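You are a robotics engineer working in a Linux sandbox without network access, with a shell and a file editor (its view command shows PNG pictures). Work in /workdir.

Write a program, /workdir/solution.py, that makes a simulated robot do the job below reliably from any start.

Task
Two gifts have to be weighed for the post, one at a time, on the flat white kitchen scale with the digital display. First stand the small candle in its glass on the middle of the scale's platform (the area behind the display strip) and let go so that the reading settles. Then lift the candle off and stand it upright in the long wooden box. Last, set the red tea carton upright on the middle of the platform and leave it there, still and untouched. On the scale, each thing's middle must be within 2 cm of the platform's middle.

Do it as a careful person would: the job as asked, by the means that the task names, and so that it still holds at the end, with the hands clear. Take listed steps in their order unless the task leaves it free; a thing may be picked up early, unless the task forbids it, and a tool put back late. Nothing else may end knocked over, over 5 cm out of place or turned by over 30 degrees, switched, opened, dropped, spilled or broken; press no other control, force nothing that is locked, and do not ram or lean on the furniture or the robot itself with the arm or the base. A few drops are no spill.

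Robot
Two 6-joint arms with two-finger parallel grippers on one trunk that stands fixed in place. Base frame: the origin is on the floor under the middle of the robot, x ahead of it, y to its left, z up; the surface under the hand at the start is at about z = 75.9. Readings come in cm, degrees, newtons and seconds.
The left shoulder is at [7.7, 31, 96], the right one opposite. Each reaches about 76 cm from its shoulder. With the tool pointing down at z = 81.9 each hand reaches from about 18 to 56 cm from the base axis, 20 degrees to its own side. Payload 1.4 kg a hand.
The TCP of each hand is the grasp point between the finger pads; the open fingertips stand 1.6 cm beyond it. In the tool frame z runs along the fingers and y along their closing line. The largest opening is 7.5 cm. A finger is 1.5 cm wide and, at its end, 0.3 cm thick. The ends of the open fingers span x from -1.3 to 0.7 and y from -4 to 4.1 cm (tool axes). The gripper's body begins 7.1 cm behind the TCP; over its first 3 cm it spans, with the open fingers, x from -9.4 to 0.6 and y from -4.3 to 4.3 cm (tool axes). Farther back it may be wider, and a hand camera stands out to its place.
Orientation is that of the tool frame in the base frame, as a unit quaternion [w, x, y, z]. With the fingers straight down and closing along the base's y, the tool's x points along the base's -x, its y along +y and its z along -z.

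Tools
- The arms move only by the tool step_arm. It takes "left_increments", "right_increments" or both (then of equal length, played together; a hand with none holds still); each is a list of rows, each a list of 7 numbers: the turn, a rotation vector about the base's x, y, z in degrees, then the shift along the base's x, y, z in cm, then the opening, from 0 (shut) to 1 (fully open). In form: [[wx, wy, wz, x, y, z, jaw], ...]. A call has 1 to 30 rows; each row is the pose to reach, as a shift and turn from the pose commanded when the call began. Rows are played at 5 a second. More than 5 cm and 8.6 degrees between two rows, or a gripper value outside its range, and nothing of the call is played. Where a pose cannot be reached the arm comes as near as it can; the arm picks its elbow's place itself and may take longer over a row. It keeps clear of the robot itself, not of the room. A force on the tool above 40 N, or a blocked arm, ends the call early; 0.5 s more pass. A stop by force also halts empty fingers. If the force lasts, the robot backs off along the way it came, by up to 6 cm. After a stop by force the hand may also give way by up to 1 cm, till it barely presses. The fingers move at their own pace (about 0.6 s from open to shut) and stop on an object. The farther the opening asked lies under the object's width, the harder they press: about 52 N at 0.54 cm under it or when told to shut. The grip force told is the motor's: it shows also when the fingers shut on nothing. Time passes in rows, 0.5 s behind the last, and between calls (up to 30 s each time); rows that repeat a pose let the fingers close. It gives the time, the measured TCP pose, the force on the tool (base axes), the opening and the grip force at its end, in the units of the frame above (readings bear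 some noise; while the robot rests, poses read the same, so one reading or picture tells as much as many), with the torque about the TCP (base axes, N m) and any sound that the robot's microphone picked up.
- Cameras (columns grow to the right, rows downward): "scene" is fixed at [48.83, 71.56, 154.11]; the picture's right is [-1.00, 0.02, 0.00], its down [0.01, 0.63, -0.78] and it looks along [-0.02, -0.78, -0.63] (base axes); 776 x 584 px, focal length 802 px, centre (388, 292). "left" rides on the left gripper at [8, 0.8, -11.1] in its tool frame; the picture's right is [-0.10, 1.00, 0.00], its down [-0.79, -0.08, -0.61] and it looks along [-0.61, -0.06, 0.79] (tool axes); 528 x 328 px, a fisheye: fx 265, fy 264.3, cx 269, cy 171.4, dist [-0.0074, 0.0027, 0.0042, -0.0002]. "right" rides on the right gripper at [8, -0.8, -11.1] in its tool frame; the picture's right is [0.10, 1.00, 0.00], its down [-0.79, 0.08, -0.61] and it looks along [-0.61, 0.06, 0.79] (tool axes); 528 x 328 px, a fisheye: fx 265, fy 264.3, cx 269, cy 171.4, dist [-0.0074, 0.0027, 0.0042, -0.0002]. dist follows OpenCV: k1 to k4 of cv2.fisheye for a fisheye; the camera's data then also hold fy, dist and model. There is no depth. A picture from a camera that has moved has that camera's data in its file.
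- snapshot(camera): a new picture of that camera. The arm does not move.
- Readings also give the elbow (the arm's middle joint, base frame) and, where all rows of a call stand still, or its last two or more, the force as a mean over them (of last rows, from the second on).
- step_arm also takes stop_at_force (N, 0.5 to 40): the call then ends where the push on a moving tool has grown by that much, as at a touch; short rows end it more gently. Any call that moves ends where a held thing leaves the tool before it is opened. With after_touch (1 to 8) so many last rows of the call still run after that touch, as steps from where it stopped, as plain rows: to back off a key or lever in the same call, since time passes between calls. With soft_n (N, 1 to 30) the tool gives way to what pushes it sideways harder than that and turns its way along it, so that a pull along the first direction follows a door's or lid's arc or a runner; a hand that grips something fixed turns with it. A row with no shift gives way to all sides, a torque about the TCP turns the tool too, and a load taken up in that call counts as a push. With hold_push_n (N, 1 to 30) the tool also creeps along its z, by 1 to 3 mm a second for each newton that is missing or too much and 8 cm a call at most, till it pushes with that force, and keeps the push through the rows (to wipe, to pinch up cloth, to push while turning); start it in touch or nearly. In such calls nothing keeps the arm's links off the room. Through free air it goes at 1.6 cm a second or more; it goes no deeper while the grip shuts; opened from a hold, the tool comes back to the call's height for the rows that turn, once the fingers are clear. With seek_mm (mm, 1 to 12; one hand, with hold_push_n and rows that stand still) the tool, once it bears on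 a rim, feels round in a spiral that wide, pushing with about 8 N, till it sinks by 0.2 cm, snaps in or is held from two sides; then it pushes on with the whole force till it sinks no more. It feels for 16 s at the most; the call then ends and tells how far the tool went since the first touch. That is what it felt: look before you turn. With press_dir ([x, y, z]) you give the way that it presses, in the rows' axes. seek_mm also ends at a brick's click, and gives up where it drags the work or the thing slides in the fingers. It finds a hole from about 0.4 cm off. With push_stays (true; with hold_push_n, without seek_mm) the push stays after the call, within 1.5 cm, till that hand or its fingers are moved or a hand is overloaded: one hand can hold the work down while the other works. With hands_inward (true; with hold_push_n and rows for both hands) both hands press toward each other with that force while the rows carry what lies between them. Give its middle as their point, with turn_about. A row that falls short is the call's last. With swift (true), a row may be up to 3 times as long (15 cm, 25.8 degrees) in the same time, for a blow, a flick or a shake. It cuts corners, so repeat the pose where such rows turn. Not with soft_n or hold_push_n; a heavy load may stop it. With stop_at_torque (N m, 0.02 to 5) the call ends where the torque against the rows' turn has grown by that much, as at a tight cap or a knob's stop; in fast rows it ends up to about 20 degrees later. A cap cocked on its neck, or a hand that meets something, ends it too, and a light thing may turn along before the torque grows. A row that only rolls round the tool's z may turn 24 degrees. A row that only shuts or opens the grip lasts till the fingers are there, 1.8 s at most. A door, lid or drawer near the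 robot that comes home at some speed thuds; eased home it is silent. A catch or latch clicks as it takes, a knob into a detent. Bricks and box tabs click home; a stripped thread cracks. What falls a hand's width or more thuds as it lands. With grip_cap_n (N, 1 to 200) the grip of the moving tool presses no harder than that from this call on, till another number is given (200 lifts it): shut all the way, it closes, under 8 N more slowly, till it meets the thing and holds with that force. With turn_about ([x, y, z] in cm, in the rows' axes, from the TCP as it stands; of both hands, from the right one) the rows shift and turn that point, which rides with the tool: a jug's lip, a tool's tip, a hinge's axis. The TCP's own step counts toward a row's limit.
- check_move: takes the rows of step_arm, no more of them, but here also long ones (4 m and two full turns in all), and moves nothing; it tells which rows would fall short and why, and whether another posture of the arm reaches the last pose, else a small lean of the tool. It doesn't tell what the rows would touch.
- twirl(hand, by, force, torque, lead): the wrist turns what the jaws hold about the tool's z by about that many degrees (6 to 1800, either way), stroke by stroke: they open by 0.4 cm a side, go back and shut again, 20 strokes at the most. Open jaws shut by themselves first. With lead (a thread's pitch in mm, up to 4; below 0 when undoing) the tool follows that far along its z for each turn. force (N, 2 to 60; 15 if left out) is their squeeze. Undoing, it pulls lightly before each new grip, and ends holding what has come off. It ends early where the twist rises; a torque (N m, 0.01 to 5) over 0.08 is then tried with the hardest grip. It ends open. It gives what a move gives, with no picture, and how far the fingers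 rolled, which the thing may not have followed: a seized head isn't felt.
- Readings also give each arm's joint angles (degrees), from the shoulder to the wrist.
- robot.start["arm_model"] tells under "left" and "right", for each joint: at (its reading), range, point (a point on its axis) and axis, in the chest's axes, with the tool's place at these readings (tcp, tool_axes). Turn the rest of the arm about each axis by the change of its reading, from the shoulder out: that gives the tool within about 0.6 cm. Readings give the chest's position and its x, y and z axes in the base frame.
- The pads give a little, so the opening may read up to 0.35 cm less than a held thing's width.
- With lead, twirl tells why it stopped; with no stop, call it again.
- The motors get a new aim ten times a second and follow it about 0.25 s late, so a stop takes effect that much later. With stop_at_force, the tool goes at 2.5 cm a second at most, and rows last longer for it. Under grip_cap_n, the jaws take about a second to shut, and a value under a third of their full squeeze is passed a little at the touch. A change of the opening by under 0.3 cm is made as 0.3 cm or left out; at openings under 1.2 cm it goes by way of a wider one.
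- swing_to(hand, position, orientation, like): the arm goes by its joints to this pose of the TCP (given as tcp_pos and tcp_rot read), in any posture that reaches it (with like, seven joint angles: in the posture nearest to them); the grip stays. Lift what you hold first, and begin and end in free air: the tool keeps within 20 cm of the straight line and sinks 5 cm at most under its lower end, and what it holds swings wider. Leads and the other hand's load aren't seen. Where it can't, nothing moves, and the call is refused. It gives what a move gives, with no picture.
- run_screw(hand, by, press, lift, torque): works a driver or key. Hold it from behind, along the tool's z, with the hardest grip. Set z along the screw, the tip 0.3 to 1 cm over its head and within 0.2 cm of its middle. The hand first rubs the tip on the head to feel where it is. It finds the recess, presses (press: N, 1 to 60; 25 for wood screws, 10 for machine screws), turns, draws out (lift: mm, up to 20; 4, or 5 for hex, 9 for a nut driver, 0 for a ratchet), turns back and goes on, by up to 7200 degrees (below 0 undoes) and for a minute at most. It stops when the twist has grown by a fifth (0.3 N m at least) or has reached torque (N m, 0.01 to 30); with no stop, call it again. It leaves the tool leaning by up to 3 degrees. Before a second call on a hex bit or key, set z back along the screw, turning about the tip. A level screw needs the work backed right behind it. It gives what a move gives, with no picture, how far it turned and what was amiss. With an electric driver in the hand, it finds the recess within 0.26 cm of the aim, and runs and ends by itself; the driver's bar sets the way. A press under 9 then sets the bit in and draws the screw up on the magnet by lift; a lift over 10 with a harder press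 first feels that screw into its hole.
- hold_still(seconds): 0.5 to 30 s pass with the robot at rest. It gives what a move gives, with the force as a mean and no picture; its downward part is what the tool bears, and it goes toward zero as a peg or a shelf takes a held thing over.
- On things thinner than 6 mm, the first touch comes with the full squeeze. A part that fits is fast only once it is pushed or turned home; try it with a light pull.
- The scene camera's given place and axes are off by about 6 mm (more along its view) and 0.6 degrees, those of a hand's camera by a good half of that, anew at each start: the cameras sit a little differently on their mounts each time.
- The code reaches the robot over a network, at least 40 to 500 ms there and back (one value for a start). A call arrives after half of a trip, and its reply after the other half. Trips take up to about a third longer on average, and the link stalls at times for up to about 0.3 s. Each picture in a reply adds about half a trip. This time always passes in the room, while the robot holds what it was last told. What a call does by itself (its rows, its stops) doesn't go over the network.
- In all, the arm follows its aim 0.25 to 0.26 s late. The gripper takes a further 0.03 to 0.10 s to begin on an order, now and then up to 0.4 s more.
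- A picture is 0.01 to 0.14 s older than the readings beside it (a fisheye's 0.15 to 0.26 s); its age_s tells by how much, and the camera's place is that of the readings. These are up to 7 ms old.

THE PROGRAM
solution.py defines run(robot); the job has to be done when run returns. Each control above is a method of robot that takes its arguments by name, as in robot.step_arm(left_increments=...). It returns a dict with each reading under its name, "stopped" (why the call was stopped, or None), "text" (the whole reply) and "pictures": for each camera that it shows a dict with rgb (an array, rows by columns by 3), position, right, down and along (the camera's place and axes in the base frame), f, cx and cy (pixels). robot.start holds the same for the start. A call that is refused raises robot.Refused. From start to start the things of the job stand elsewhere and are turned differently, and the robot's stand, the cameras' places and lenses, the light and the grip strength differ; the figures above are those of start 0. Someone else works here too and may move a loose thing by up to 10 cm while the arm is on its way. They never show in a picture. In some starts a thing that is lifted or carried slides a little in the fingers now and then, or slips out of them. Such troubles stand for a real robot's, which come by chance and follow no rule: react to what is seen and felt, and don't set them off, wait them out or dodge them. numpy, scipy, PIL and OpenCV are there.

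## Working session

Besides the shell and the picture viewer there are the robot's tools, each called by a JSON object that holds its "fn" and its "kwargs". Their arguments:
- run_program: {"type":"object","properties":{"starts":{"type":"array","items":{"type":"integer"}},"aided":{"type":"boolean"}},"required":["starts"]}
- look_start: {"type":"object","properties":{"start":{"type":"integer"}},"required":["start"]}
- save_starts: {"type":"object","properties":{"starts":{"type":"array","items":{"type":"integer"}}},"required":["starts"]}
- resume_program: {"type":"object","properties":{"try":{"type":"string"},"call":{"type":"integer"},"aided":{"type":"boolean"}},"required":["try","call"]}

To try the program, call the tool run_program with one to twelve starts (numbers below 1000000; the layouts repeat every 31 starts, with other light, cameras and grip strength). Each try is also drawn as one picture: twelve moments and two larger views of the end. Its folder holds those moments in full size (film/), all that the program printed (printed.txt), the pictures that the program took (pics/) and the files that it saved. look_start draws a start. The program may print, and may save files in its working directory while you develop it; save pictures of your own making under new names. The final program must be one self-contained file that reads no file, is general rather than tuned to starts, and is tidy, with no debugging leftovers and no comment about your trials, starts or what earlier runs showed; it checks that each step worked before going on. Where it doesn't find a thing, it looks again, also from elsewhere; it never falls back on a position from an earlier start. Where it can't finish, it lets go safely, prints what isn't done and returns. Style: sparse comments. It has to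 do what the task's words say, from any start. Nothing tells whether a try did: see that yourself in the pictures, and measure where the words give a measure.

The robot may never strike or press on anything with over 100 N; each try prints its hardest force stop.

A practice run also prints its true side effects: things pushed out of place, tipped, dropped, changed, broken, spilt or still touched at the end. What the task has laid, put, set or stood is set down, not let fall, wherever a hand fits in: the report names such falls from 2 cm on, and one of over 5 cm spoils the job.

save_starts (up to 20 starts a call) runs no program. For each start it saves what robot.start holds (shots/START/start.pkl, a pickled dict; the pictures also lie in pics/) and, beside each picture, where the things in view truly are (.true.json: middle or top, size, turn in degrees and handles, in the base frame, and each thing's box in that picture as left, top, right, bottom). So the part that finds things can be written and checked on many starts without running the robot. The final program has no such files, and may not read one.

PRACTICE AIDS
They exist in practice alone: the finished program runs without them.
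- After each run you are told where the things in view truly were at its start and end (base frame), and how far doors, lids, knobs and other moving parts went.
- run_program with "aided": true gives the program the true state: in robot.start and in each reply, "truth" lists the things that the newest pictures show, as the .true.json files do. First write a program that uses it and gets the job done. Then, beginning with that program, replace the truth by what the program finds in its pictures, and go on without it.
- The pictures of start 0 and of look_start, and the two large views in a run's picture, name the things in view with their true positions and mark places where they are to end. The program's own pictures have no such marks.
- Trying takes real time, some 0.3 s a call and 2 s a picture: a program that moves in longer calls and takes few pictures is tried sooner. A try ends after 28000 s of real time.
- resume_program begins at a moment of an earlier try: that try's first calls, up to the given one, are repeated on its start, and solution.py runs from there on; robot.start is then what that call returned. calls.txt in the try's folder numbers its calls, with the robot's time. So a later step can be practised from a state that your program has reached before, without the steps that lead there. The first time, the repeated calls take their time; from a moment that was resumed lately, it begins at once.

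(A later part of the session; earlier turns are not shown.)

View /tmp/v/a.png

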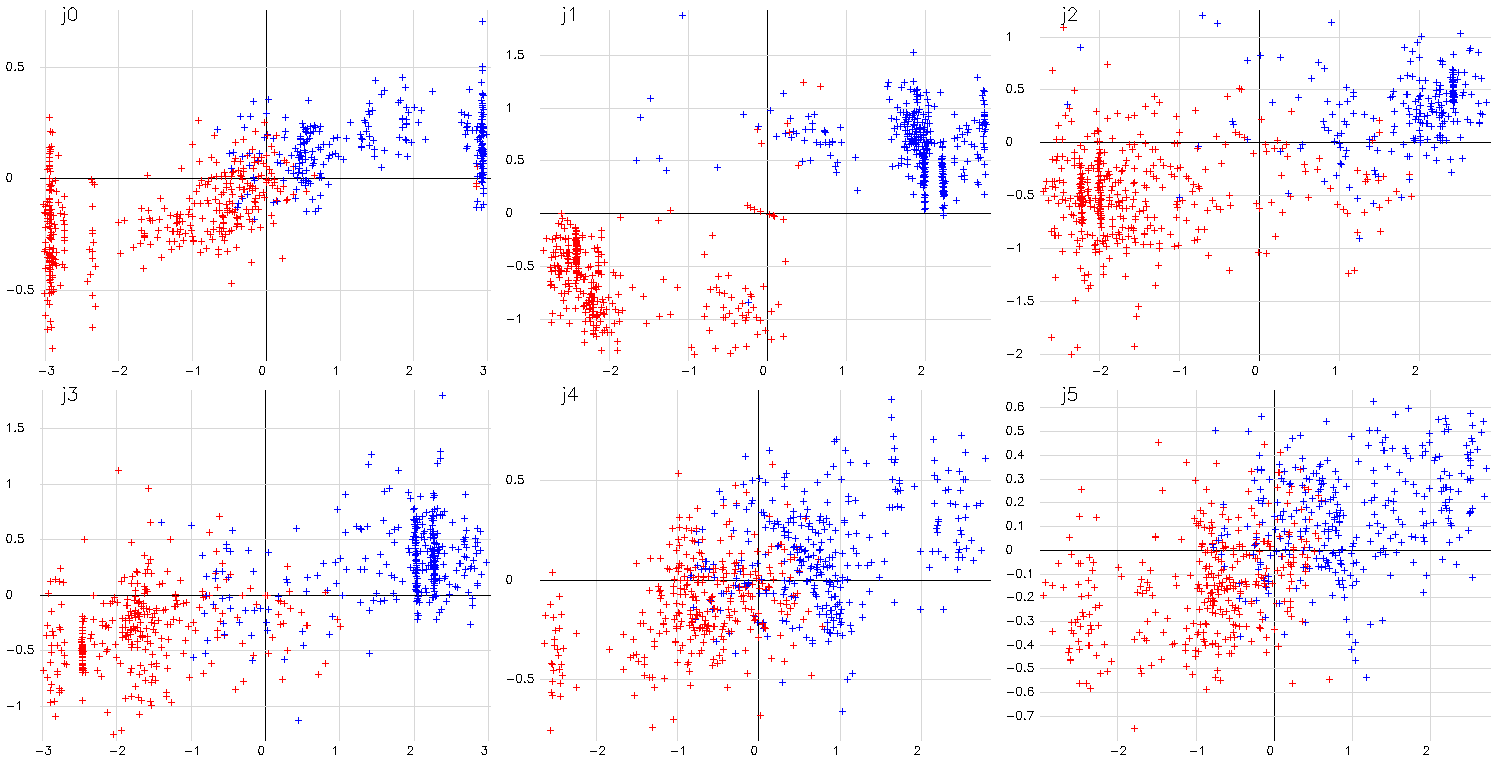

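```bash
cd /workdir && ls -la . src dev runs && wc -l src/*.py && cat dev/build.sh dev/dims.py dev/tail.py
```

```text
.:
total 112
drwxr-xr-x  8 agent agent  4096 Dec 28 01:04 .
drwxr-xr-x 22 root  root   4096 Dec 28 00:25 ..
drwxr-xr-x  2 agent agent  4096 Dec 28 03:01 dev
-rw-r--r--  1 agent agent   648 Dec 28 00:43 mont.py
drwxr-xr-x  2 agent agent  4096 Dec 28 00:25 pics
drwxr-xr-x 34 agent agent  4096 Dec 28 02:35 runs
drwxr-xr-x 42 agent agent  4096 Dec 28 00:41 shots
-rw-r--r--  1 agent agent 75221 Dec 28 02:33 solution.py
drwxr-xr-x  2 agent agent  4096 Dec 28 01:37 src
drwxr-xr-x  3 agent agent  4096 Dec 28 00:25 start0

dev:
total 92
drwxr-xr-x 2 agent agent 4096 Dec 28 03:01 .
drwxr-xr-x 8 agent agent 4096 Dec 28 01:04 ..
-rw-r--r-- 1 agent agent 1417 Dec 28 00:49 base.py
-rwxr-xr-x 1 agent agent  163 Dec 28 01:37 build.sh
-rw-r--r-- 1 agent agent 1307 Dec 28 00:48 cam.py
-rw-r--r-- 1 agent agent  444 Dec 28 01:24 dims.py
-rw-r--r-- 1 agent agent 1080 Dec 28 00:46 e1.py
-rw-r--r-- 1 agent agent 1204 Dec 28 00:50 e2.py
-rw-r--r-- 1 agent agent 2660 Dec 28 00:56 e3.py
-rw-r--r-- 1 agent agent 1573 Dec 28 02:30 ev.py
-rw-r--r-- 1 agent agent 5986 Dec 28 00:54 fit0.py
-rw-r--r-- 1 agent agent 2471 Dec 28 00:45 kin.py
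-rw-r--r-- 1 agent agent 1738 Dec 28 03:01 lag.py
-rw-r--r-- 1 agent agent 2528 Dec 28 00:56 lib.py
-rw-r--r-- 1 agent agent  771 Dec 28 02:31 margins.py
-rwxr-xr-x 1 agent agent   61 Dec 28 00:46 mk.sh
-rw-r--r-- 1 agent agent 6052 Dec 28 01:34 new.py
-rwxr-xr-x 1 agent agent  173 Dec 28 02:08 s.sh
-rw-r--r-- 1 agent agent  136 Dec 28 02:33 sub.py
-rw-r--r-- 1 agent agent 2725 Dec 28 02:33 tail.py
-rw-r--r-- 1 agent agent  571 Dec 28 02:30 tr.py

runs:
total 136
drwxr-xr-x 34 agent agent 4096 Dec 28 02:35 .
drwxr-xr-x  8 agent agent 4096 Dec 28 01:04 ..
drwxr-xr-x  4 agent agent 4096 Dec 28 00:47 003_start0
drwxr-xr-x  4 agent agent 4096 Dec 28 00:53 004_start0
drwxr-xr-x  4 agent agent 4096 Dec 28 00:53 004_start1
drwxr-xr-x  4 agent agent 4096 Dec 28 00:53 004_start4
drwxr-xr-x  4 agent agent 4096 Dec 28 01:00 005_start0
drwxr-xr-x  4 agent agent 4096 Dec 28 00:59 005_start1
drwxr-xr-x  4 agent agent 4096 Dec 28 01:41 006_start0
drwxr-xr-x  4 agent agent 4096 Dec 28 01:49 006_start1
drwxr-xr-x  4 agent agent 4096 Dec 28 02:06 007_start0
drwxr-xr-x  4 agent agent 4096 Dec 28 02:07 007_start1
drwxr-xr-x  4 agent agent 4096 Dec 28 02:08 007_start2
drwxr-xr-x  4 agent agent 4096 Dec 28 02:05 007_start4
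drwxr-xr-x  4 agent agent 4096 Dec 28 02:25 008_start10
drwxr-xr-x  4 agent agent 4096 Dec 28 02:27 008_start11
drwxr-xr-x  4 agent agent 4096 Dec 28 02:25 008_start12
drwxr-xr-x  4 agent agent 4096 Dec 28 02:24 008_start13
drwxr-xr-x  4 agent agent 4096 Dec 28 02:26 008_start14
drwxr-xr-x  4 agent agent 4096 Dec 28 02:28 008_start15
drwxr-xr-x  4 agent agent 4096 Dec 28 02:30 008_start3
drwxr-xr-x  4 agent agent 4096 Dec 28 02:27 008_start5
drwxr-xr-x  4 agent agent 4096 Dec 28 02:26 008_start6
drwxr-xr-x  4 agent agent 4096 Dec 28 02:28 008_start7
drwxr-xr-x  4 agent agent 4096 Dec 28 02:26 008_start8
drwxr-xr-x  4 agent agent 4096 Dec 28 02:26 008_start9
drwxr-xr-x  4 agent agent 4096 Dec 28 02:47 009_start15
drwxr-xr-x  4 agent agent 4096 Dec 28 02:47 009_start16
drwxr-xr-x  4 agent agent 4096 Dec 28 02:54 009_start17
drwxr-xr-x  4 agent agent 4096 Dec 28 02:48 009_start18
drwxr-xr-x  4 agent agent 4096 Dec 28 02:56 009_start19
drwxr-xr-x  4 agent agent 4096 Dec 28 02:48 009_start20
drwxr-xr-x  4 agent agent 4096 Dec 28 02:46 009_start21
drwxr-xr-x  4 agent agent 4096 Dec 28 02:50 009_start7

src:
total 100
drwxr-xr-x 2 agent agent  4096 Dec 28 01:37 .
drwxr-xr-x 8 agent agent  4096 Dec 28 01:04 ..
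-rw-r--r-- 1 agent agent  4250 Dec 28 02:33 a_geometry.py
-rw-r--r-- 1 agent agent  8858 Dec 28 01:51 b_shapes.py
-rw-r--r-- 1 agent agent  4725 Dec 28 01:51 c_camera.py
-rw-r--r-- 1 agent agent  5452 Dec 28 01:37 d_kin.py
-rw-r--r-- 1 agent agent 19833 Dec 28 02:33 e_world.py
-rw-r--r-- 1 agent agent  4629 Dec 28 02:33 f_arm.py
-rw-r--r-- 1 agent agent 11881 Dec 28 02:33 g_plan.py
-rw-r--r-- 1 agent agent 12424 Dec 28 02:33 h_job.py
  138 src/a_geometry.py
  191 src/b_shapes.py
   99 src/c_camera.py
  111 src/d_kin.py
  395 src/e_world.py
   88 src/f_arm.py
  253 src/g_plan.py
  294 src/h_job.py
 1569 total
#!/bin/bash
cd /workdir; (cat src/a_*.py dev/dims.py src/[b-z]_*.py dev/tail.py "$@") > solution.py; python3 -c "import ast;ast.parse(open('solution.py').read())"
D=dict(sz=1.588,sx=8.524,sy=11.058,sr=2.202,dy=-8.621,dw=2.983,dh=1.149,oz=0.628,ox=21.300,oy=14.233,bx=12.833,by=6.856,bz=9.033,t0x=6.799,t0y=3.125,t1x=6.714,t1y=3.041,t1z=4.211,t2x=6.355,t2y=2.534,t2z=7.918,w0r=3.047,w1r=3.161,w0=0.214,w1=4.118,cr=1.995,c0=6.733,c1=8.318,lr=3.692,l0=0.100,l1=3.032,h0r=6.176,h0=15.148,h1r=4.380,h1=25.865,nx=5.715,ny=1.503,nz=13.519,f0=-0.059,f1=-0.022,f2=0.052,gz=1.560,g0=0.330,g1=0.330,g2=0.660,g3=1.659)

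# ================= development only
import pickle, time, traceback, os
np.set_printoptions(precision=2, suppress=True, linewidth=200)
cv2.setNumThreads(1)
_f = open('dev.txt', 'w'); LOG = []; TRUTH = {}; PICS = [0]; NOW = [0]
NAMES = {'jar candle': 'candle', 'tea box': 'carton', 'peg box': 'box'}
def note(*a): print('[%d t%.0f]' % (len(LOG) - 1, NOW[0]), *a, file=_f, flush=True)
class Spy:
    def __init__(s, robot): s.r = robot; s.start = robot.start; s.Refused = robot.Refused; LOG.append(('start', robot.start))
    def __getattr__(s, k):
        def call(**kw):
            r = getattr(s.r, k)(**kw); r['kw'] = kw; LOG.append((k, r)); NOW[0] = r.get('time_s', NOW[0])
            if k == 'snapshot':
                for t in r.get('truth', []):
                    if t['name'] in NAMES and 'centre' in t: TRUTH[NAMES[t['name']]] = (np.array(t['centre']), t['yaw'], t['tilt'], len(LOG) - 1)
                    if t['name'] == 'kitchen scale pan': TRUTH['scale'] = (np.array(t['top']) - about_z(t['yaw']) @ [0, 1.8, .9], t['yaw'], 0, len(LOG) - 1)
            for key in r:
                if 'sound' in key or 'heard' in key: note('SOUND', r[key])
            return r
        return call
def report(job, views):
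    w = job.world
    for v in views:
        note(' view', PICS[0], v.name, ' '.join(f'{n[:6]}:{m:.2f}/{s:.1f}' for n, (m, s) in v.matches.items()))
        S = 1.5 if v.name != 'scene' else 1; im = cv2.resize(v.rgb[..., ::-1].copy(), None, fx=S, fy=S, interpolation=cv2.INTER_CUBIC)
        for n in w.things:
            p = w.pose(n); rows = KINDS[n].outline(p.local(v.pose.pos)); P = p.place(rows[:, :3])
            for u in (v.project(P[w.unhidden(v, n, P)]) + .5) * S - .5: cv2.circle(im, tuple(np.clip(np.round(u * 8), -999, 99999).astype(int).tolist()), 8, (255, 0, 0), -1, cv2.LINE_AA, 3)
        cv2.imwrite('v%02d.jpg' % PICS[0], im); PICS[0] += 1
    for n in NEEDED:
        if n in w.things:
            p = w.pose(n); c = p.place([0, 0, {'candle': 3.3, 'carton': 3.9, 'box': 4.5, 'scale': .9}[n]])
            if n in TRUTH and TRUTH[n][3] >= len(LOG) - 3:
                t = TRUTH[n]; note('   ', n, 'true', t[0], 'tilt', t[2], 'err', c - t[0], 'yaw %.1f' % (wrap(bearing(p.rot[:, 0]) - t[1], KINDS[n].period) if KINDS[n].period else 0), w.error(n) if n in w.holder else '')
            elif not TRUTH: note('   ', n, c, 'yaw %.1f' % bearing(p.rot[:, 0]), w.error(n) if n in w.holder else '')
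_run = run
def run(robot):
    t = time.process_time()
    try: _run(Spy(robot))
    except Exception: note(traceback.format_exc()); print(traceback.format_exc()[-400:])
    finally: pickle.dump(LOG, open('log.pkl', 'wb')); print('calls', len(LOG), 'cpu %.0f' % (time.process_time() - t))
```

```bash
cd /workdir && cat src/a_geometry.py src/b_shapes.py src/c_camera.py src/d_kin.py
```

```text
"""Weigh the candle, stand it in the wooden box, then leave the tea carton on the scale.

Lengths are in cm and angles in degrees, in the robot's base frame. Things are found by fitting
their outlines to the pictures; the same fits calibrate the cameras and the arms' joints.
"""
import copy
import itertools
from contextlib import suppress
from dataclasses import dataclass

import cv2
import numpy as np
from scipy.spatial.transform import Rotation

TABLE = 76.0
UP = np.array([0.0, 0.0, 1.0])
SIDES = {"left": 1, "right": -1}
FULL_OPENING = 7.5


class Setback(Exception):
    """The present attempt has gone wrong and has to be made again."""


class NoWay(Setback):
    """Nothing can be planned from what is known now."""


# ---------------------------------------------------------------- geometry

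def length(v):
    return np.sqrt(np.sum(np.square(v), axis=-1))


def unit(v):
    v = np.asarray(v, float)
    return v / (length(v)[..., None] + 1e-12)


def turn(rotvec):
    return cv2.Rodrigues(np.radians(np.asarray(rotvec, float)))[0]


def turn_between(start, end):
    return Rotation.from_matrix(end @ start.T).as_rotvec(degrees=True)


def about_z(angle):
    c, s = np.cos(np.radians(angle)), np.sin(np.radians(angle))
    return np.array([[c, -s, 0], [s, c, 0], [0, 0, 1]])


def bearing(v):
    return float(np.degrees(np.arctan2(v[1], v[0])))


def wrap(angle, period=360):
    return (angle + period / 2) % period - period / 2


def square_grid(reach, step):
    ticks = np.arange(-(reach // step), reach // step + 1) * step
    return np.array(list(itertools.product(ticks, ticks)))


@dataclass
class Pose:
    pos: np.ndarray
    rot: np.ndarray

    def __matmul__(self, other):
        return Pose(self.pos + self.rot @ other.pos, self.rot @ other.rot)

    def inverse(self):
        return Pose(-self.pos @ self.rot, self.rot.T)

    def place(self, points):
        return np.asarray(points, float) @ self.rot.T + self.pos

    def local(self, points):
        return (np.asarray(points, float) - self.pos) @ self.rot

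    def shifted(self, by):
        return Pose(self.pos + by, self.rot)

    def toward(self, other, share):
        return Pose(self.pos + share * (other.pos - self.pos),
                    turn(share * turn_between(self.rot, other.rot)) @ self.rot)


def upright(x, y, z, yaw=0.0):
    return Pose(np.array([x, y, z], float), about_z(yaw))


def tool_pose(pos, yaw, pitch):
    """Fingers raised by pitch from straight down, toward the bearing yaw; closing line level."""
    return Pose(np.array(pos, float), about_z(yaw) @ turn([0, 180 - pitch, 0]))


@dataclass(frozen=True)
class Block:
    """An upright solid with rounded corners, in its thing's frame."""
    half_x: float
    half_y: float
    corner: float
    low: float
    high: float
    x: float = 0.0
    y: float = 0.0

    def least_half(self):
        return min(self.half_x, self.half_y)

    def beside(self, p):
        """Level distance from the block's sides, below 0 inside them."""
        dx = np.abs(p[..., 0] - self.x) - self.half_x + self.corner
        dy = np.abs(p[..., 1] - self.y) - self.half_y + self.corner
        return np.hypot(np.maximum(dx, 0), np.maximum(dy, 0)) + np.minimum(np.maximum(dx, dy), 0) - self.corner

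    def distance(self, p):
        side, over = self.beside(p), np.maximum(p[..., 2] - self.high, self.low - p[..., 2])
        return np.hypot(np.maximum(side, 0), np.maximum(over, 0)) + np.minimum(np.maximum(side, over), 0)

    def crossed(self, points, eye):
        """Whether the line from each point to the eye passes through the block."""
        middle = np.array([self.x, self.y, (self.low + self.high) / 2])
        half = np.array([self.half_x, self.half_y, (self.high - self.low) / 2])
        ray = eye - points + 1e-9
        a, b = (middle - half - points) / ray, (middle + half - points) / ray
        enter, leave = np.maximum(np.minimum(a, b).max(1), 0), np.minimum(np.maximum(a, b).min(1), 1)
        within = enter[:, None] + np.outer(leave - enter, np.linspace(0, 1, 7))
        return (enter < leave) & (self.beside(points[:, None] + within[..., None] * ray[:, None]).min(1) < 0.01)


def drum(radius, low, high):
    return Block(radius, radius, radius, low, high)


# ---------------------------------------------------------------- what the things look like
# An outline has one row per edge point: place, direction, a point on its inner side, and the
# Lab colour direction in which the inner side differs from the outer (zeros: any).

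ANY = (0, 0, 0)
WHITER = (1.0, 0, -0.7)
DARKER = (-1.0, 0, 0)
LIGHTER = (1.0, 0, 0)
GREENER = (-0.5, -1.0, 0.7)
REDDER = (0, 1.0, 0)
YELLOWER = (0, 0.2, 1.0)
WAXIER = (0, 0.8, 1.5)
BLUER = (0.2, -0.8, -1.2)


def edge_rows(points, directions, inside, tint):
    rows = np.empty((len(points), 12))
    rows[:, :3], rows[:, 3:6], rows[:, 6:9], rows[:, 9:] = points, unit(directions), inside, tint
    return rows


def placed_rows(pose, rows):
    return np.c_[pose.place(rows[:, :3]), rows[:, 3:6] @ pose.rot.T, pose.place(rows[:, 6:9]), rows[:, 9:]]


def line(a, b, inside, tint, step=0.8):
    a, b = np.array(a, float), np.array(b, float)
    count = max(2, round(length(b - a) / step))
    return edge_rows(a + np.outer((np.arange(count) + 0.5) / count, b - a), b - a, inside, tint)


def arc(centre, rx, ry, start, end, count, inside, tint):
    a = np.radians(start + (end - start) * (np.arange(count) + 0.5) / count)
    return edge_rows(np.c_[rx * np.cos(a), ry * np.sin(a), 0 * a] + centre,
                     np.c_[-rx * np.sin(a), ry * np.cos(a), 0 * a], inside, tint)


def panel(centre, half_x, half_y, corner, tint, step=0.8):
    parts = []
    for k in range(4):
        rot = about_z(90 * k)
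        out, wide = (half_x, half_y) if k % 2 == 0 else (half_y, half_x)
        parts.append(line(centre + rot @ [out, corner - wide, 0], centre + rot @ [out, wide - corner, 0],
                          centre, tint, step))
        if corner:
            parts.append(arc(centre + rot @ [out - corner, wide - corner, 0], corner, corner,
                             90 * k, 90 * k + 90, 4, centre, tint))
    return np.vstack(parts)


def prism(eye, rings, tint, near_top=ANY, far_top=ANY, foot=(None, None), step=0.8):
    """Edges in view of a stack of rectangles, each (half length, half width, height)."""
    v = np.array([[[x, y, z], [-x, y, z], [-x, -y, z], [x, -y, z]] for x, y, z in rings])
    normals = np.cross(np.roll(v, -1, 1)[:-1] - v[:-1], v[1:] - v[:-1])
    facing = np.sum(normals * (eye - v[:-1]), -1) > 0
    middle = v.mean((0, 1))
    parts = []
    for i in range(4):
        j = (i + 1) % 4
        if facing[0, i]:
            parts.append(line(v[0, i], v[0, j], v[1].mean(0), foot[i % 2] or tint, step))
        if facing[-1, i]:
            parts.append(line(v[-1, i], v[-1, j], (v[-2, i] + v[-2, j]) / 2, near_top, step))
        elif eye[2] > v[-1, 0, 2]:
            parts.append(line(v[-1, i], v[-1, j], middle, far_top, step))
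        for k in range(len(v) - 1):
            if facing[k, i] != facing[k, i - 1]:
                parts.append(line(v[k, i], v[k + 1, i], middle, tint, step))
            if k and facing[k, i] != facing[k - 1, i]:
                parts.append(line(v[k, i], v[k, j], middle, tint, step))
    return np.vstack(parts) if parts else np.empty((0, 12))


def cone(eye, low, high, tint, crease=None, count=10):
    """Silhouette of a round solid between two rings, each (radius, height)."""
    (r0, z0), (r1, z1) = low, high
    radius_at_eye = r0 + (r1 - r0) * (eye[2] - z0) / (z1 - z0)
    half = np.degrees(np.arccos(np.clip(radius_at_eye / (length(eye[:2]) + 1e-6), -0.97, 0.97)))
    near = bearing(eye)
    middle = UP * (z0 + z1) / 2
    parts = [arc(UP * z0, r0, r0, near - half, near + half, count, middle, tint)]
    if eye[2] > z1:
        parts.append(arc(UP * z1, r1, r1, near + half, near + 360 - half, count, middle, tint))
    if eye[2] <= z1 or crease:
        inside, side_tint = (middle, tint) if eye[2] <= z1 else (UP * z1, crease)
        parts.append(arc(UP * z1, r1, r1, near - half, near + half, count, inside, side_tint))
    for angle in (near - half, near + half):
        out = about_z(angle)[:, 0]
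        parts.append(line(out * r0 + UP * z0, out * r1 + UP * z1, middle, tint, 5 / count))
    return np.vstack(parts)


SCALE_HEIGHT = 1.8
PLATFORM_MIDDLE = (0, 1.8, SCALE_HEIGHT)
BOX_FLOOR, BOX_HEIGHT, BOX_INSIDE = 0.7, 9.0, (12.3, 6.3)
TRAY_HEIGHT, TRAY_AXES = 0.8, (21.3, 14.2)
CANDLE_RADIUS, CANDLE_HEIGHT = 3.5, 6.6
CARTON_WIDTH, CARTON_HEIGHT = 6.6, 7.8
SCALE_FACE = np.vstack([panel(UP * D['sz'], D['sx'], D['sy'], D['sr'], WHITER),
                        panel(np.array([0, D['dy'], 1.8]), D['dw'], D['dh'], 0, GREENER, 0.6),
                        arc([5.5, -8.6, 2.0], 0.95, 0.95, 0, 360, 12, [5.5, -8.6, 2.0], DARKER)])
TRAY_EDGE = arc(UP * D['oz'], D['ox'], D['oy'], 0, 360, 64, UP * 0.7, BLUER)


def box_outline(eye):
    return prism(eye, [(D['bx'], D['by'], 0), (D['bx'], D['by'], D['bz'])], YELLOWER, far_top=YELLOWER, step=1.0)


def carton_outline(eye):
    return prism(eye, [(D['t0x'], D['t0y'], 0), (D['t1x'], D['t1y'], D['t1z']), (D['t2x'], D['t2y'], D['t2z'])], REDDER, near_top=REDDER,
                 foot=(REDDER, ANY), step=0.6)


def candle_outline(eye):
    return cone(eye, (D['w0r'], D['w0']), (D['w1r'], D['w1']), WAXIER, crease=LIGHTER, count=12)


def shaker_outline(eye):
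    return cone(eye, (D['cr'], D['c0']), (D['cr'], D['c1']), DARKER, count=8)


def lamp_outline(eye):
    return np.vstack([cone(eye, (D['lr'], D['l0']), (0.6, D['l1']), WAXIER),
                      cone(eye, (D['h0r'], D['h0']), (D['h1r'], D['h1']), WHITER, count=6)])


def napkins_outline(eye):
    parts = [prism(eye, [(D['nx'], D['ny'], 0.6), (D['nx'], D['ny'], D['nz'])], ANY)]
    if abs(eye[1]) > 4:
        y = np.sign(eye[1]) * 2.3
        plate = [(-4.9, y, 0.2), (-3.4, y, 8.6), (-2, y, 10), (2, y, 10), (3.4, y, 8.6), (4.9, y, 0.2)]
        parts += [line(a, b, (0, y, 5), ANY) for a, b in zip(plate, plate[1:])]
    return np.vstack(parts)


def finger_outline(opening):
    """The fingers' silhouette in their own camera, from the pad's far edge over the tip to the back."""
    knots = np.array([(-2.8, D['f0'], -1.9), (-0.75, D['f1'], 1.2), (0.35, D['f2'], D['gz']), (0.35, D['g0'], D['gz']),
                      (0.65, D['g1'], 0.1), (0.65, D['g2'], -1.65), (0.65, D['g3'], -4.0)]) + [0, opening / 2, 0]
    parts = []
    for points in (knots, knots * [1, -1, 1]):
        inside = points[3] - [0, 0, 2.5] + np.sign(points[3, 1]) * np.array([0, 0.1, 0])
        parts += [line(a, b, inside, DARKER, length(b - a) / 6) for a, b in zip(points, points[1:])]
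    return np.vstack(parts)


@dataclass(frozen=True)
class Kind:
    outline: object
    blocks: tuple
    period: int = 0
    least_fit: float = 0.35
    least_evidence: float = 0.2
    misfit: float = 0.06
    colour: str = ""
    colour_at: tuple = (0, 0, 0)
    colour_spread: tuple = (1.5, 1.5, 1.5)


BOX_WALLS = tuple(Block(13, 0.35, 0, 0, BOX_HEIGHT, y=y) for y in (-6.65, 6.65)) + \
    tuple(Block(0.35, 7, 0, 0, BOX_HEIGHT, x=x) for x in (-12.65, 12.65))
FINGERS = Kind(finger_outline, (), least_fit=0.6, misfit=0.02)
SHAKER = Kind(shaker_outline, (drum(2.4, 0, 8.5),), least_fit=0.4, least_evidence=0.3, misfit=0.15,
              colour="black", colour_at=(0, 0, 7.7), colour_spread=(1, 1, 0.3))
KINDS = {
    "scale": Kind(lambda eye: SCALE_FACE, (Block(8.5, 11, 2, 0, SCALE_HEIGHT),), 360,
                  colour="white", colour_at=(0, 0, SCALE_HEIGHT), colour_spread=(5, 5, 0)),
    "box": Kind(box_outline, BOX_WALLS + (Block(13, 7, 0, 0, BOX_FLOOR),), 180, least_fit=0.4, misfit=0.08,
                colour="wood", colour_at=(0, 0, 5), colour_spread=(4, 4, 3)),
    "carton": Kind(carton_outline, (Block(7, 3.3, 0, 0, CARTON_HEIGHT),), 180, least_fit=0.4, misfit=0.08,
                   colour="red", colour_at=(0, 0, 3), colour_spread=(3, 3, 2)),
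    "tray": Kind(lambda eye: TRAY_EDGE, (Block(*TRAY_AXES, 14, 0, TRAY_HEIGHT),), 180, least_evidence=0.12, misfit=0.1),
    "lamp": Kind(lamp_outline, (drum(6, 15, 26), drum(0.6, 0, 16), drum(4, 0, 2.5)), least_fit=0.3, misfit=0.25,
                 colour="white", colour_at=(0, 0, 21), colour_spread=(3, 3, 3)),
    "shaker": SHAKER,
    "second shaker": SHAKER,
    "napkins": Kind(napkins_outline, (Block(5.9, 1.7, 0.7, 0, 13.9), Block(5, 2.4, 0, 0, 10)), 180, misfit=0.25,
                    colour="white", colour_at=(0, 0, 8), colour_spread=(1, 1, 4)),
    "candle": Kind(candle_outline, (drum(CANDLE_RADIUS, 0, CANDLE_HEIGHT),), least_fit=0.3, least_evidence=0.15,
                   misfit=0.05, colour="wax", colour_at=(0, 0, 2.5)),
}
SUPPORTS = (("tray", TRAY_AXES, 2, TRAY_HEIGHT), ("scale", (8.5, 11), 20, SCALE_HEIGHT), ("box", BOX_INSIDE, 20, BOX_FLOOR))


def may_overlap(one, other):
    """Whether one of two things may stand on the other."""
    flat = {one, other} & {"tray", "scale", "box"}
    gifts = {one, other} & {"candle", "carton"}
    return len(flat) == 1 and ("tray" in flat or bool(gifts))


# ---------------------------------------------------------------- pictures

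def sample(image, uv):
    flat = np.asarray(uv, np.float32).reshape(-1, 2)
    padded = np.vstack([flat, np.zeros((512 - len(flat) % 512, 2), np.float32)]).reshape(-1, 512, 2)
    values = cv2.remap(image, padded, None, cv2.INTER_LINEAR, borderMode=cv2.BORDER_CONSTANT)
    return values.reshape(-1, *image.shape[2:])[:len(flat)].reshape(*np.shape(uv)[:-1], *image.shape[2:])


class View:
    """A picture, the camera's pose, and which of its pixels the robot leaves free."""

    def __init__(self, name, picture):
        self.name = name
        self.rgb = np.asarray(picture["rgb"], np.uint8)
        self.lab = cv2.cvtColor(self.rgb.astype(np.float32) / 255, cv2.COLOR_RGB2Lab)
        u, _, vt = np.linalg.svd(np.c_[picture["right"], picture["down"], picture["along"]])
        self.given = self.pose = Pose(np.array(picture["position"], float), u @ vt)
        self.focal = np.array([picture["f"], picture.get("fy", picture["f"])])
        self.centre = np.array([picture["cx"], picture["cy"]]) - 0.5
        self.lens = np.r_[picture["dist"][::-1], 1] if picture.get("model") == "fisheye" else None
        self.free = np.zeros(self.rgb.shape[:2], np.uint8)
        self.free[3:-3, 3:-3] = 1
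        if self.lens is not None:
            rows, cols = np.indices(self.free.shape)
            self.free[np.hypot(cols - self.centre[0], rows - self.centre[1]) > 0.98 * self.focal[0]] = 0
        self.cache = {}

    def posed(self, pose):
        other = copy.copy(self)
        other.pose = pose
        return other

    def project(self, points):
        q = self.pose.local(points)
        if self.lens is None:
            return q[..., :2] / np.maximum(q[..., 2:], 1e-2) * self.focal + self.centre
        off_axis = length(q[..., :2]) + 1e-9
        angle = np.arctan2(off_axis, q[..., 2])
        bent = angle * np.polyval(self.lens, np.minimum(angle, 1.5) ** 2)
        return q[..., :2] * (bent / off_axis)[..., None] * self.focal + self.centre

    def slopes(self, points):
        """Pixels per cm along each base axis: points by 2 by 3."""
        uv = self.project(points)
        return np.stack([(self.project(points + 0.01 * e) - uv) / 0.01 for e in np.eye(3)], -1)

    def pixels_per_cm(self, point):
        return self.focal[0] / length(point - self.pose.pos)

    def cover(self, mask, corners, margin=0):
        """Clear the pixels of a convex solid."""
        corners = corners[self.pose.local(corners)[:, 2] > 0.5]
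        if len(corners) > 2:
            hull = cv2.convexHull(np.clip(self.project(corners), -4000, 4000).round().astype(np.int32))
            cv2.fillConvexPoly(mask, hull, 0)
            if margin:
                cv2.polylines(mask, [hull], True, 0, 2 * margin)

    def edges(self, rows):
        """Pixels and outward normals of an outline."""
        uv = self.project(rows[:, :3])
        along = unit(self.project(rows[:, :3] + 0.05 * rows[:, 3:6]) - uv)
        normal = np.c_[-along[:, 1], along[:, 0]]
        normal[np.sum(normal * (uv - self.project(rows[:, 6:9])), -1) < 0] *= -1
        return uv, normal

    def contrast(self, uv, normal, tint, blur):
        """Height of the colour step across each edge point, in Lab units."""
        blur = float(np.clip(2 ** (round(2 * np.log2(blur)) / 2), 1, 11))
        if blur not in self.cache:
            soft = cv2.GaussianBlur(self.lab, (0, 0), blur) * (blur * 2.5 / 8)
            self.cache[blur] = cv2.Sobel(soft, -1, 1, 0), cv2.Sobel(soft, -1, 0, 1)
        gx, gy = (sample(g, uv) for g in self.cache[blur])
        nx, ny = normal[..., :1].astype(np.float32), normal[..., 1:].astype(np.float32)
        across, along = gx * nx + gy * ny, gy * nx - gx * ny
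        tint = tint.astype(np.float32)
        signed = -np.sum(across * tint, -1) - np.abs(np.sum(along * tint, -1))
        return np.maximum(np.where(tint.any(-1), signed, length(across) - length(along)), 0)

    def colour(self, name):
        """Mask of the pixels that may have this colour."""
        if name not in self.cache:
            light, a, b = cv2.split(cv2.GaussianBlur(self.lab, (0, 0), 1.5))
            chroma, hue = np.hypot(a, b), np.degrees(np.arctan2(b, a))
            self.cache[name] = {
                "white": (light > 45) & (chroma < 22),
                "wood": (chroma > 20) & (hue > 50) & (hue < 108),
                "red": (chroma > 25) & (hue > 10) & (hue < 52),
                "wax": (light > 30) & (chroma > 7) & (chroma < 55) & (hue > 40) & (hue < 115),
                "black": light < 50,
            }[name].astype(np.float32)
        return self.cache[name]


def sureness(contrast):
    return contrast / (contrast + 6)


# ---------------------------------------------------------------- the arms' build

class Chain:
    """Kinematics of one arm, from the robot's own arm model."""

    def __init__(self, start, side):
        model = start["arm_model"][side]
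        chest = Pose(np.array(start["chest position"], float), np.array(start["chest axes"], float).T)
        self.joints = [i for i, axis in enumerate(model["axis"]) if any(axis)]
        self.at = np.array(model["at"])[self.joints]
        self.low, self.high = np.array(model["range"])[self.joints].T
        self.axes = unit(np.array(model["axis"])[self.joints] @ chest.rot.T)
        self.points = chest.place(np.array(model["point"])[self.joints])
        u, _, vt = np.linalg.svd(np.array(model["tool_axes"]).T)
        self.tool = chest @ Pose(np.array(model["tcp"], float), u @ vt)

        tool, _, p = self.frames([0, 0, 90, 0, 90, 0])
        self.base = np.array([*p[0, :2], p[1, 2]])
        self.sign = np.sign(self.axes[0, 2])
        self.shoulder_out, self.upper_arm = p[1, 0] - p[0, 0], p[2, 2] - p[1, 2]
        forearm = (p[3] - p[2])[::2]
        self.forearm, self.forearm_bend = length(forearm), np.radians(bearing(forearm))
        self.wrist_link = p[4, 0] - p[3, 0]
        self.wrist = tool.local(p[3] + [self.wrist_link, 0, 0])

    def frames(self, q):
        """Tool pose, joint axes and a point on each axis."""
        moved = Pose(np.zeros(3), np.eye(3))
        axes, points = [], []
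        for axis, point, angle in zip(self.axes, self.points, q - self.at):
            axes.append(moved.rot @ axis)
            points.append(moved.place(point))
            rot = turn(axis * angle)
            moved = moved @ Pose(point - rot @ point, rot)
        return moved @ self.tool, np.array(axes), np.array(points)

    def forward(self, q):
        return self.frames(q)[0]

    def inverse(self, pose):
        """Joint angles with the elbow up, and the reach to spare."""
        wrist = pose.place(self.wrist) - self.base
        azimuth = np.arctan2(wrist[1], wrist[0])
        out = np.array([np.cos(azimuth), np.sin(azimuth), 0])
        across = np.array([-out[1], out[0], 0])
        x, _, z = pose.rot.T
        dip = np.arctan2(z @ out, z[2]) % (2 * np.pi)
        r = wrist @ out - self.shoulder_out - self.wrist_link * np.sin(dip)
        h = wrist[2] - self.wrist_link * np.cos(dip)
        a, b = self.upper_arm, self.forearm
        elbow = np.arccos(np.clip((r * r + h * h - a * a - b * b) / (2 * a * b), -1, 1))
        shoulder = np.arctan2(r, h) - np.arctan2(b * np.sin(elbow), a + b * np.cos(elbow))
        elbow += self.forearm_bend
        unrolled = np.cos(dip) * out - np.sin(dip) * UP
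        roll = np.arctan2(-unrolled @ pose.rot[:, 1], unrolled @ x)
        swing = np.arcsin(np.clip(z @ across, -1, 1))
        q = [self.sign * azimuth, shoulder, elbow, dip - shoulder - elbow,
             np.pi / 2 - self.sign * swing, self.sign * roll]
        return np.degrees(q), a + b - np.hypot(r, h)

    def room(self, q):
        """Degrees left to the nearest joint limit."""
        return min((q - self.low).min(), (self.high - q).min())

    def slack(self, q):
        """Reach left before the elbow is straight."""
        bend = max(np.radians(q[2]) - self.forearm_bend, 0)
        return (self.upper_arm + self.forearm) * (1 - np.cos(bend / 2))

    def within_limits(self, q):
        q = np.clip(q, self.low + 0.3, self.high - 0.3)
        q[2] = max(q[2], np.degrees(self.forearm_bend) + 6)
        return q


# A finger by slices along the tool's z: (z, x of its far edge, thickness there, thickness at its back).
FINGER = np.array([(1.6, -0.7, 0.3, 0.3), (0, -1.9, 0.5, 0.5), (-2, -3.6, 0.9, 1.0), (-3.5, -5.4, 1.1, 1.6),
                   (-4.6, -7.5, 1.3, 2.0), (-5.1, -9.4, 1.5, 2.3), (-6.3, -9.4, 1.5, 2.5)])
FINGER_BACK = 0.65


def finger_slice(z, opening, sign):
    far, thin, thick = (np.interp(-z, -FINGER[:, 0], FINGER[:, k]) for k in (1, 2, 3))
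    return np.array([(x, sign * (opening / 2 + y), z)
                     for x, y in ((FINGER_BACK, 0), (far, 0), (FINGER_BACK, thick), (far, thin))])


def hand_solids(opening):
    """Corners of the hand's convex parts, in the tool frame."""
    solids = [np.vstack([finger_slice(z, opening, sign) for z in pair])
              for sign in (-1, 1) for pair in zip(FINGER[:, 0], FINGER[1:, 0])]
    wide = max(4.4, opening / 2 + 2.5)
    solids += [np.array(list(itertools.product((x0, x1), (-y, y), (z0, z1)))) for x0, x1, y, z0, z1 in
               ((-9.4, 0.65, wide, -7.0, -6.2), (-9.4, 0.65, 4.4, -8.5, -7), (-7.3, -1.5, 2.9, -24, -7),
                (-13.5, -7, 3.6, -20.5, -13), (-2, 8, 0.8, -12.5, -10.8), (7.1, 10.1, 1.8, -13.4, -10.4))]
    return solids


def hand_balls(opening):
    """The hand as balls (x, y, z, radius) in the tool frame."""
    balls = []
    for z, sign in itertools.product(np.linspace(1.6, -6.3, 11), (-1, 1)):
        corners = finger_slice(z, opening, sign)
        for back, far in (corners[:2], corners[2:]):
            balls += [(*point, 0) for point in np.linspace(back, far, 2 + int(-far[0] / 2))]
    balls += itertools.product((0.6, -4.4, -9.4), np.linspace(-4.3, 4.3, 7), (-6.2, -8), [0])
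    balls += [(-4.4, 0, z, 2.9) for z in np.arange(-10, -19, -2.0)] + [(-10, 0, -16.6, 4.5)]
    balls += [(x, 0, -11.6, 1.0) for x in np.arange(-1, 8, 1.2)] + [(8.6, y, -11.9, 1.6) for y in (-0.6, 0.6)]
    return np.array(balls, float)
```

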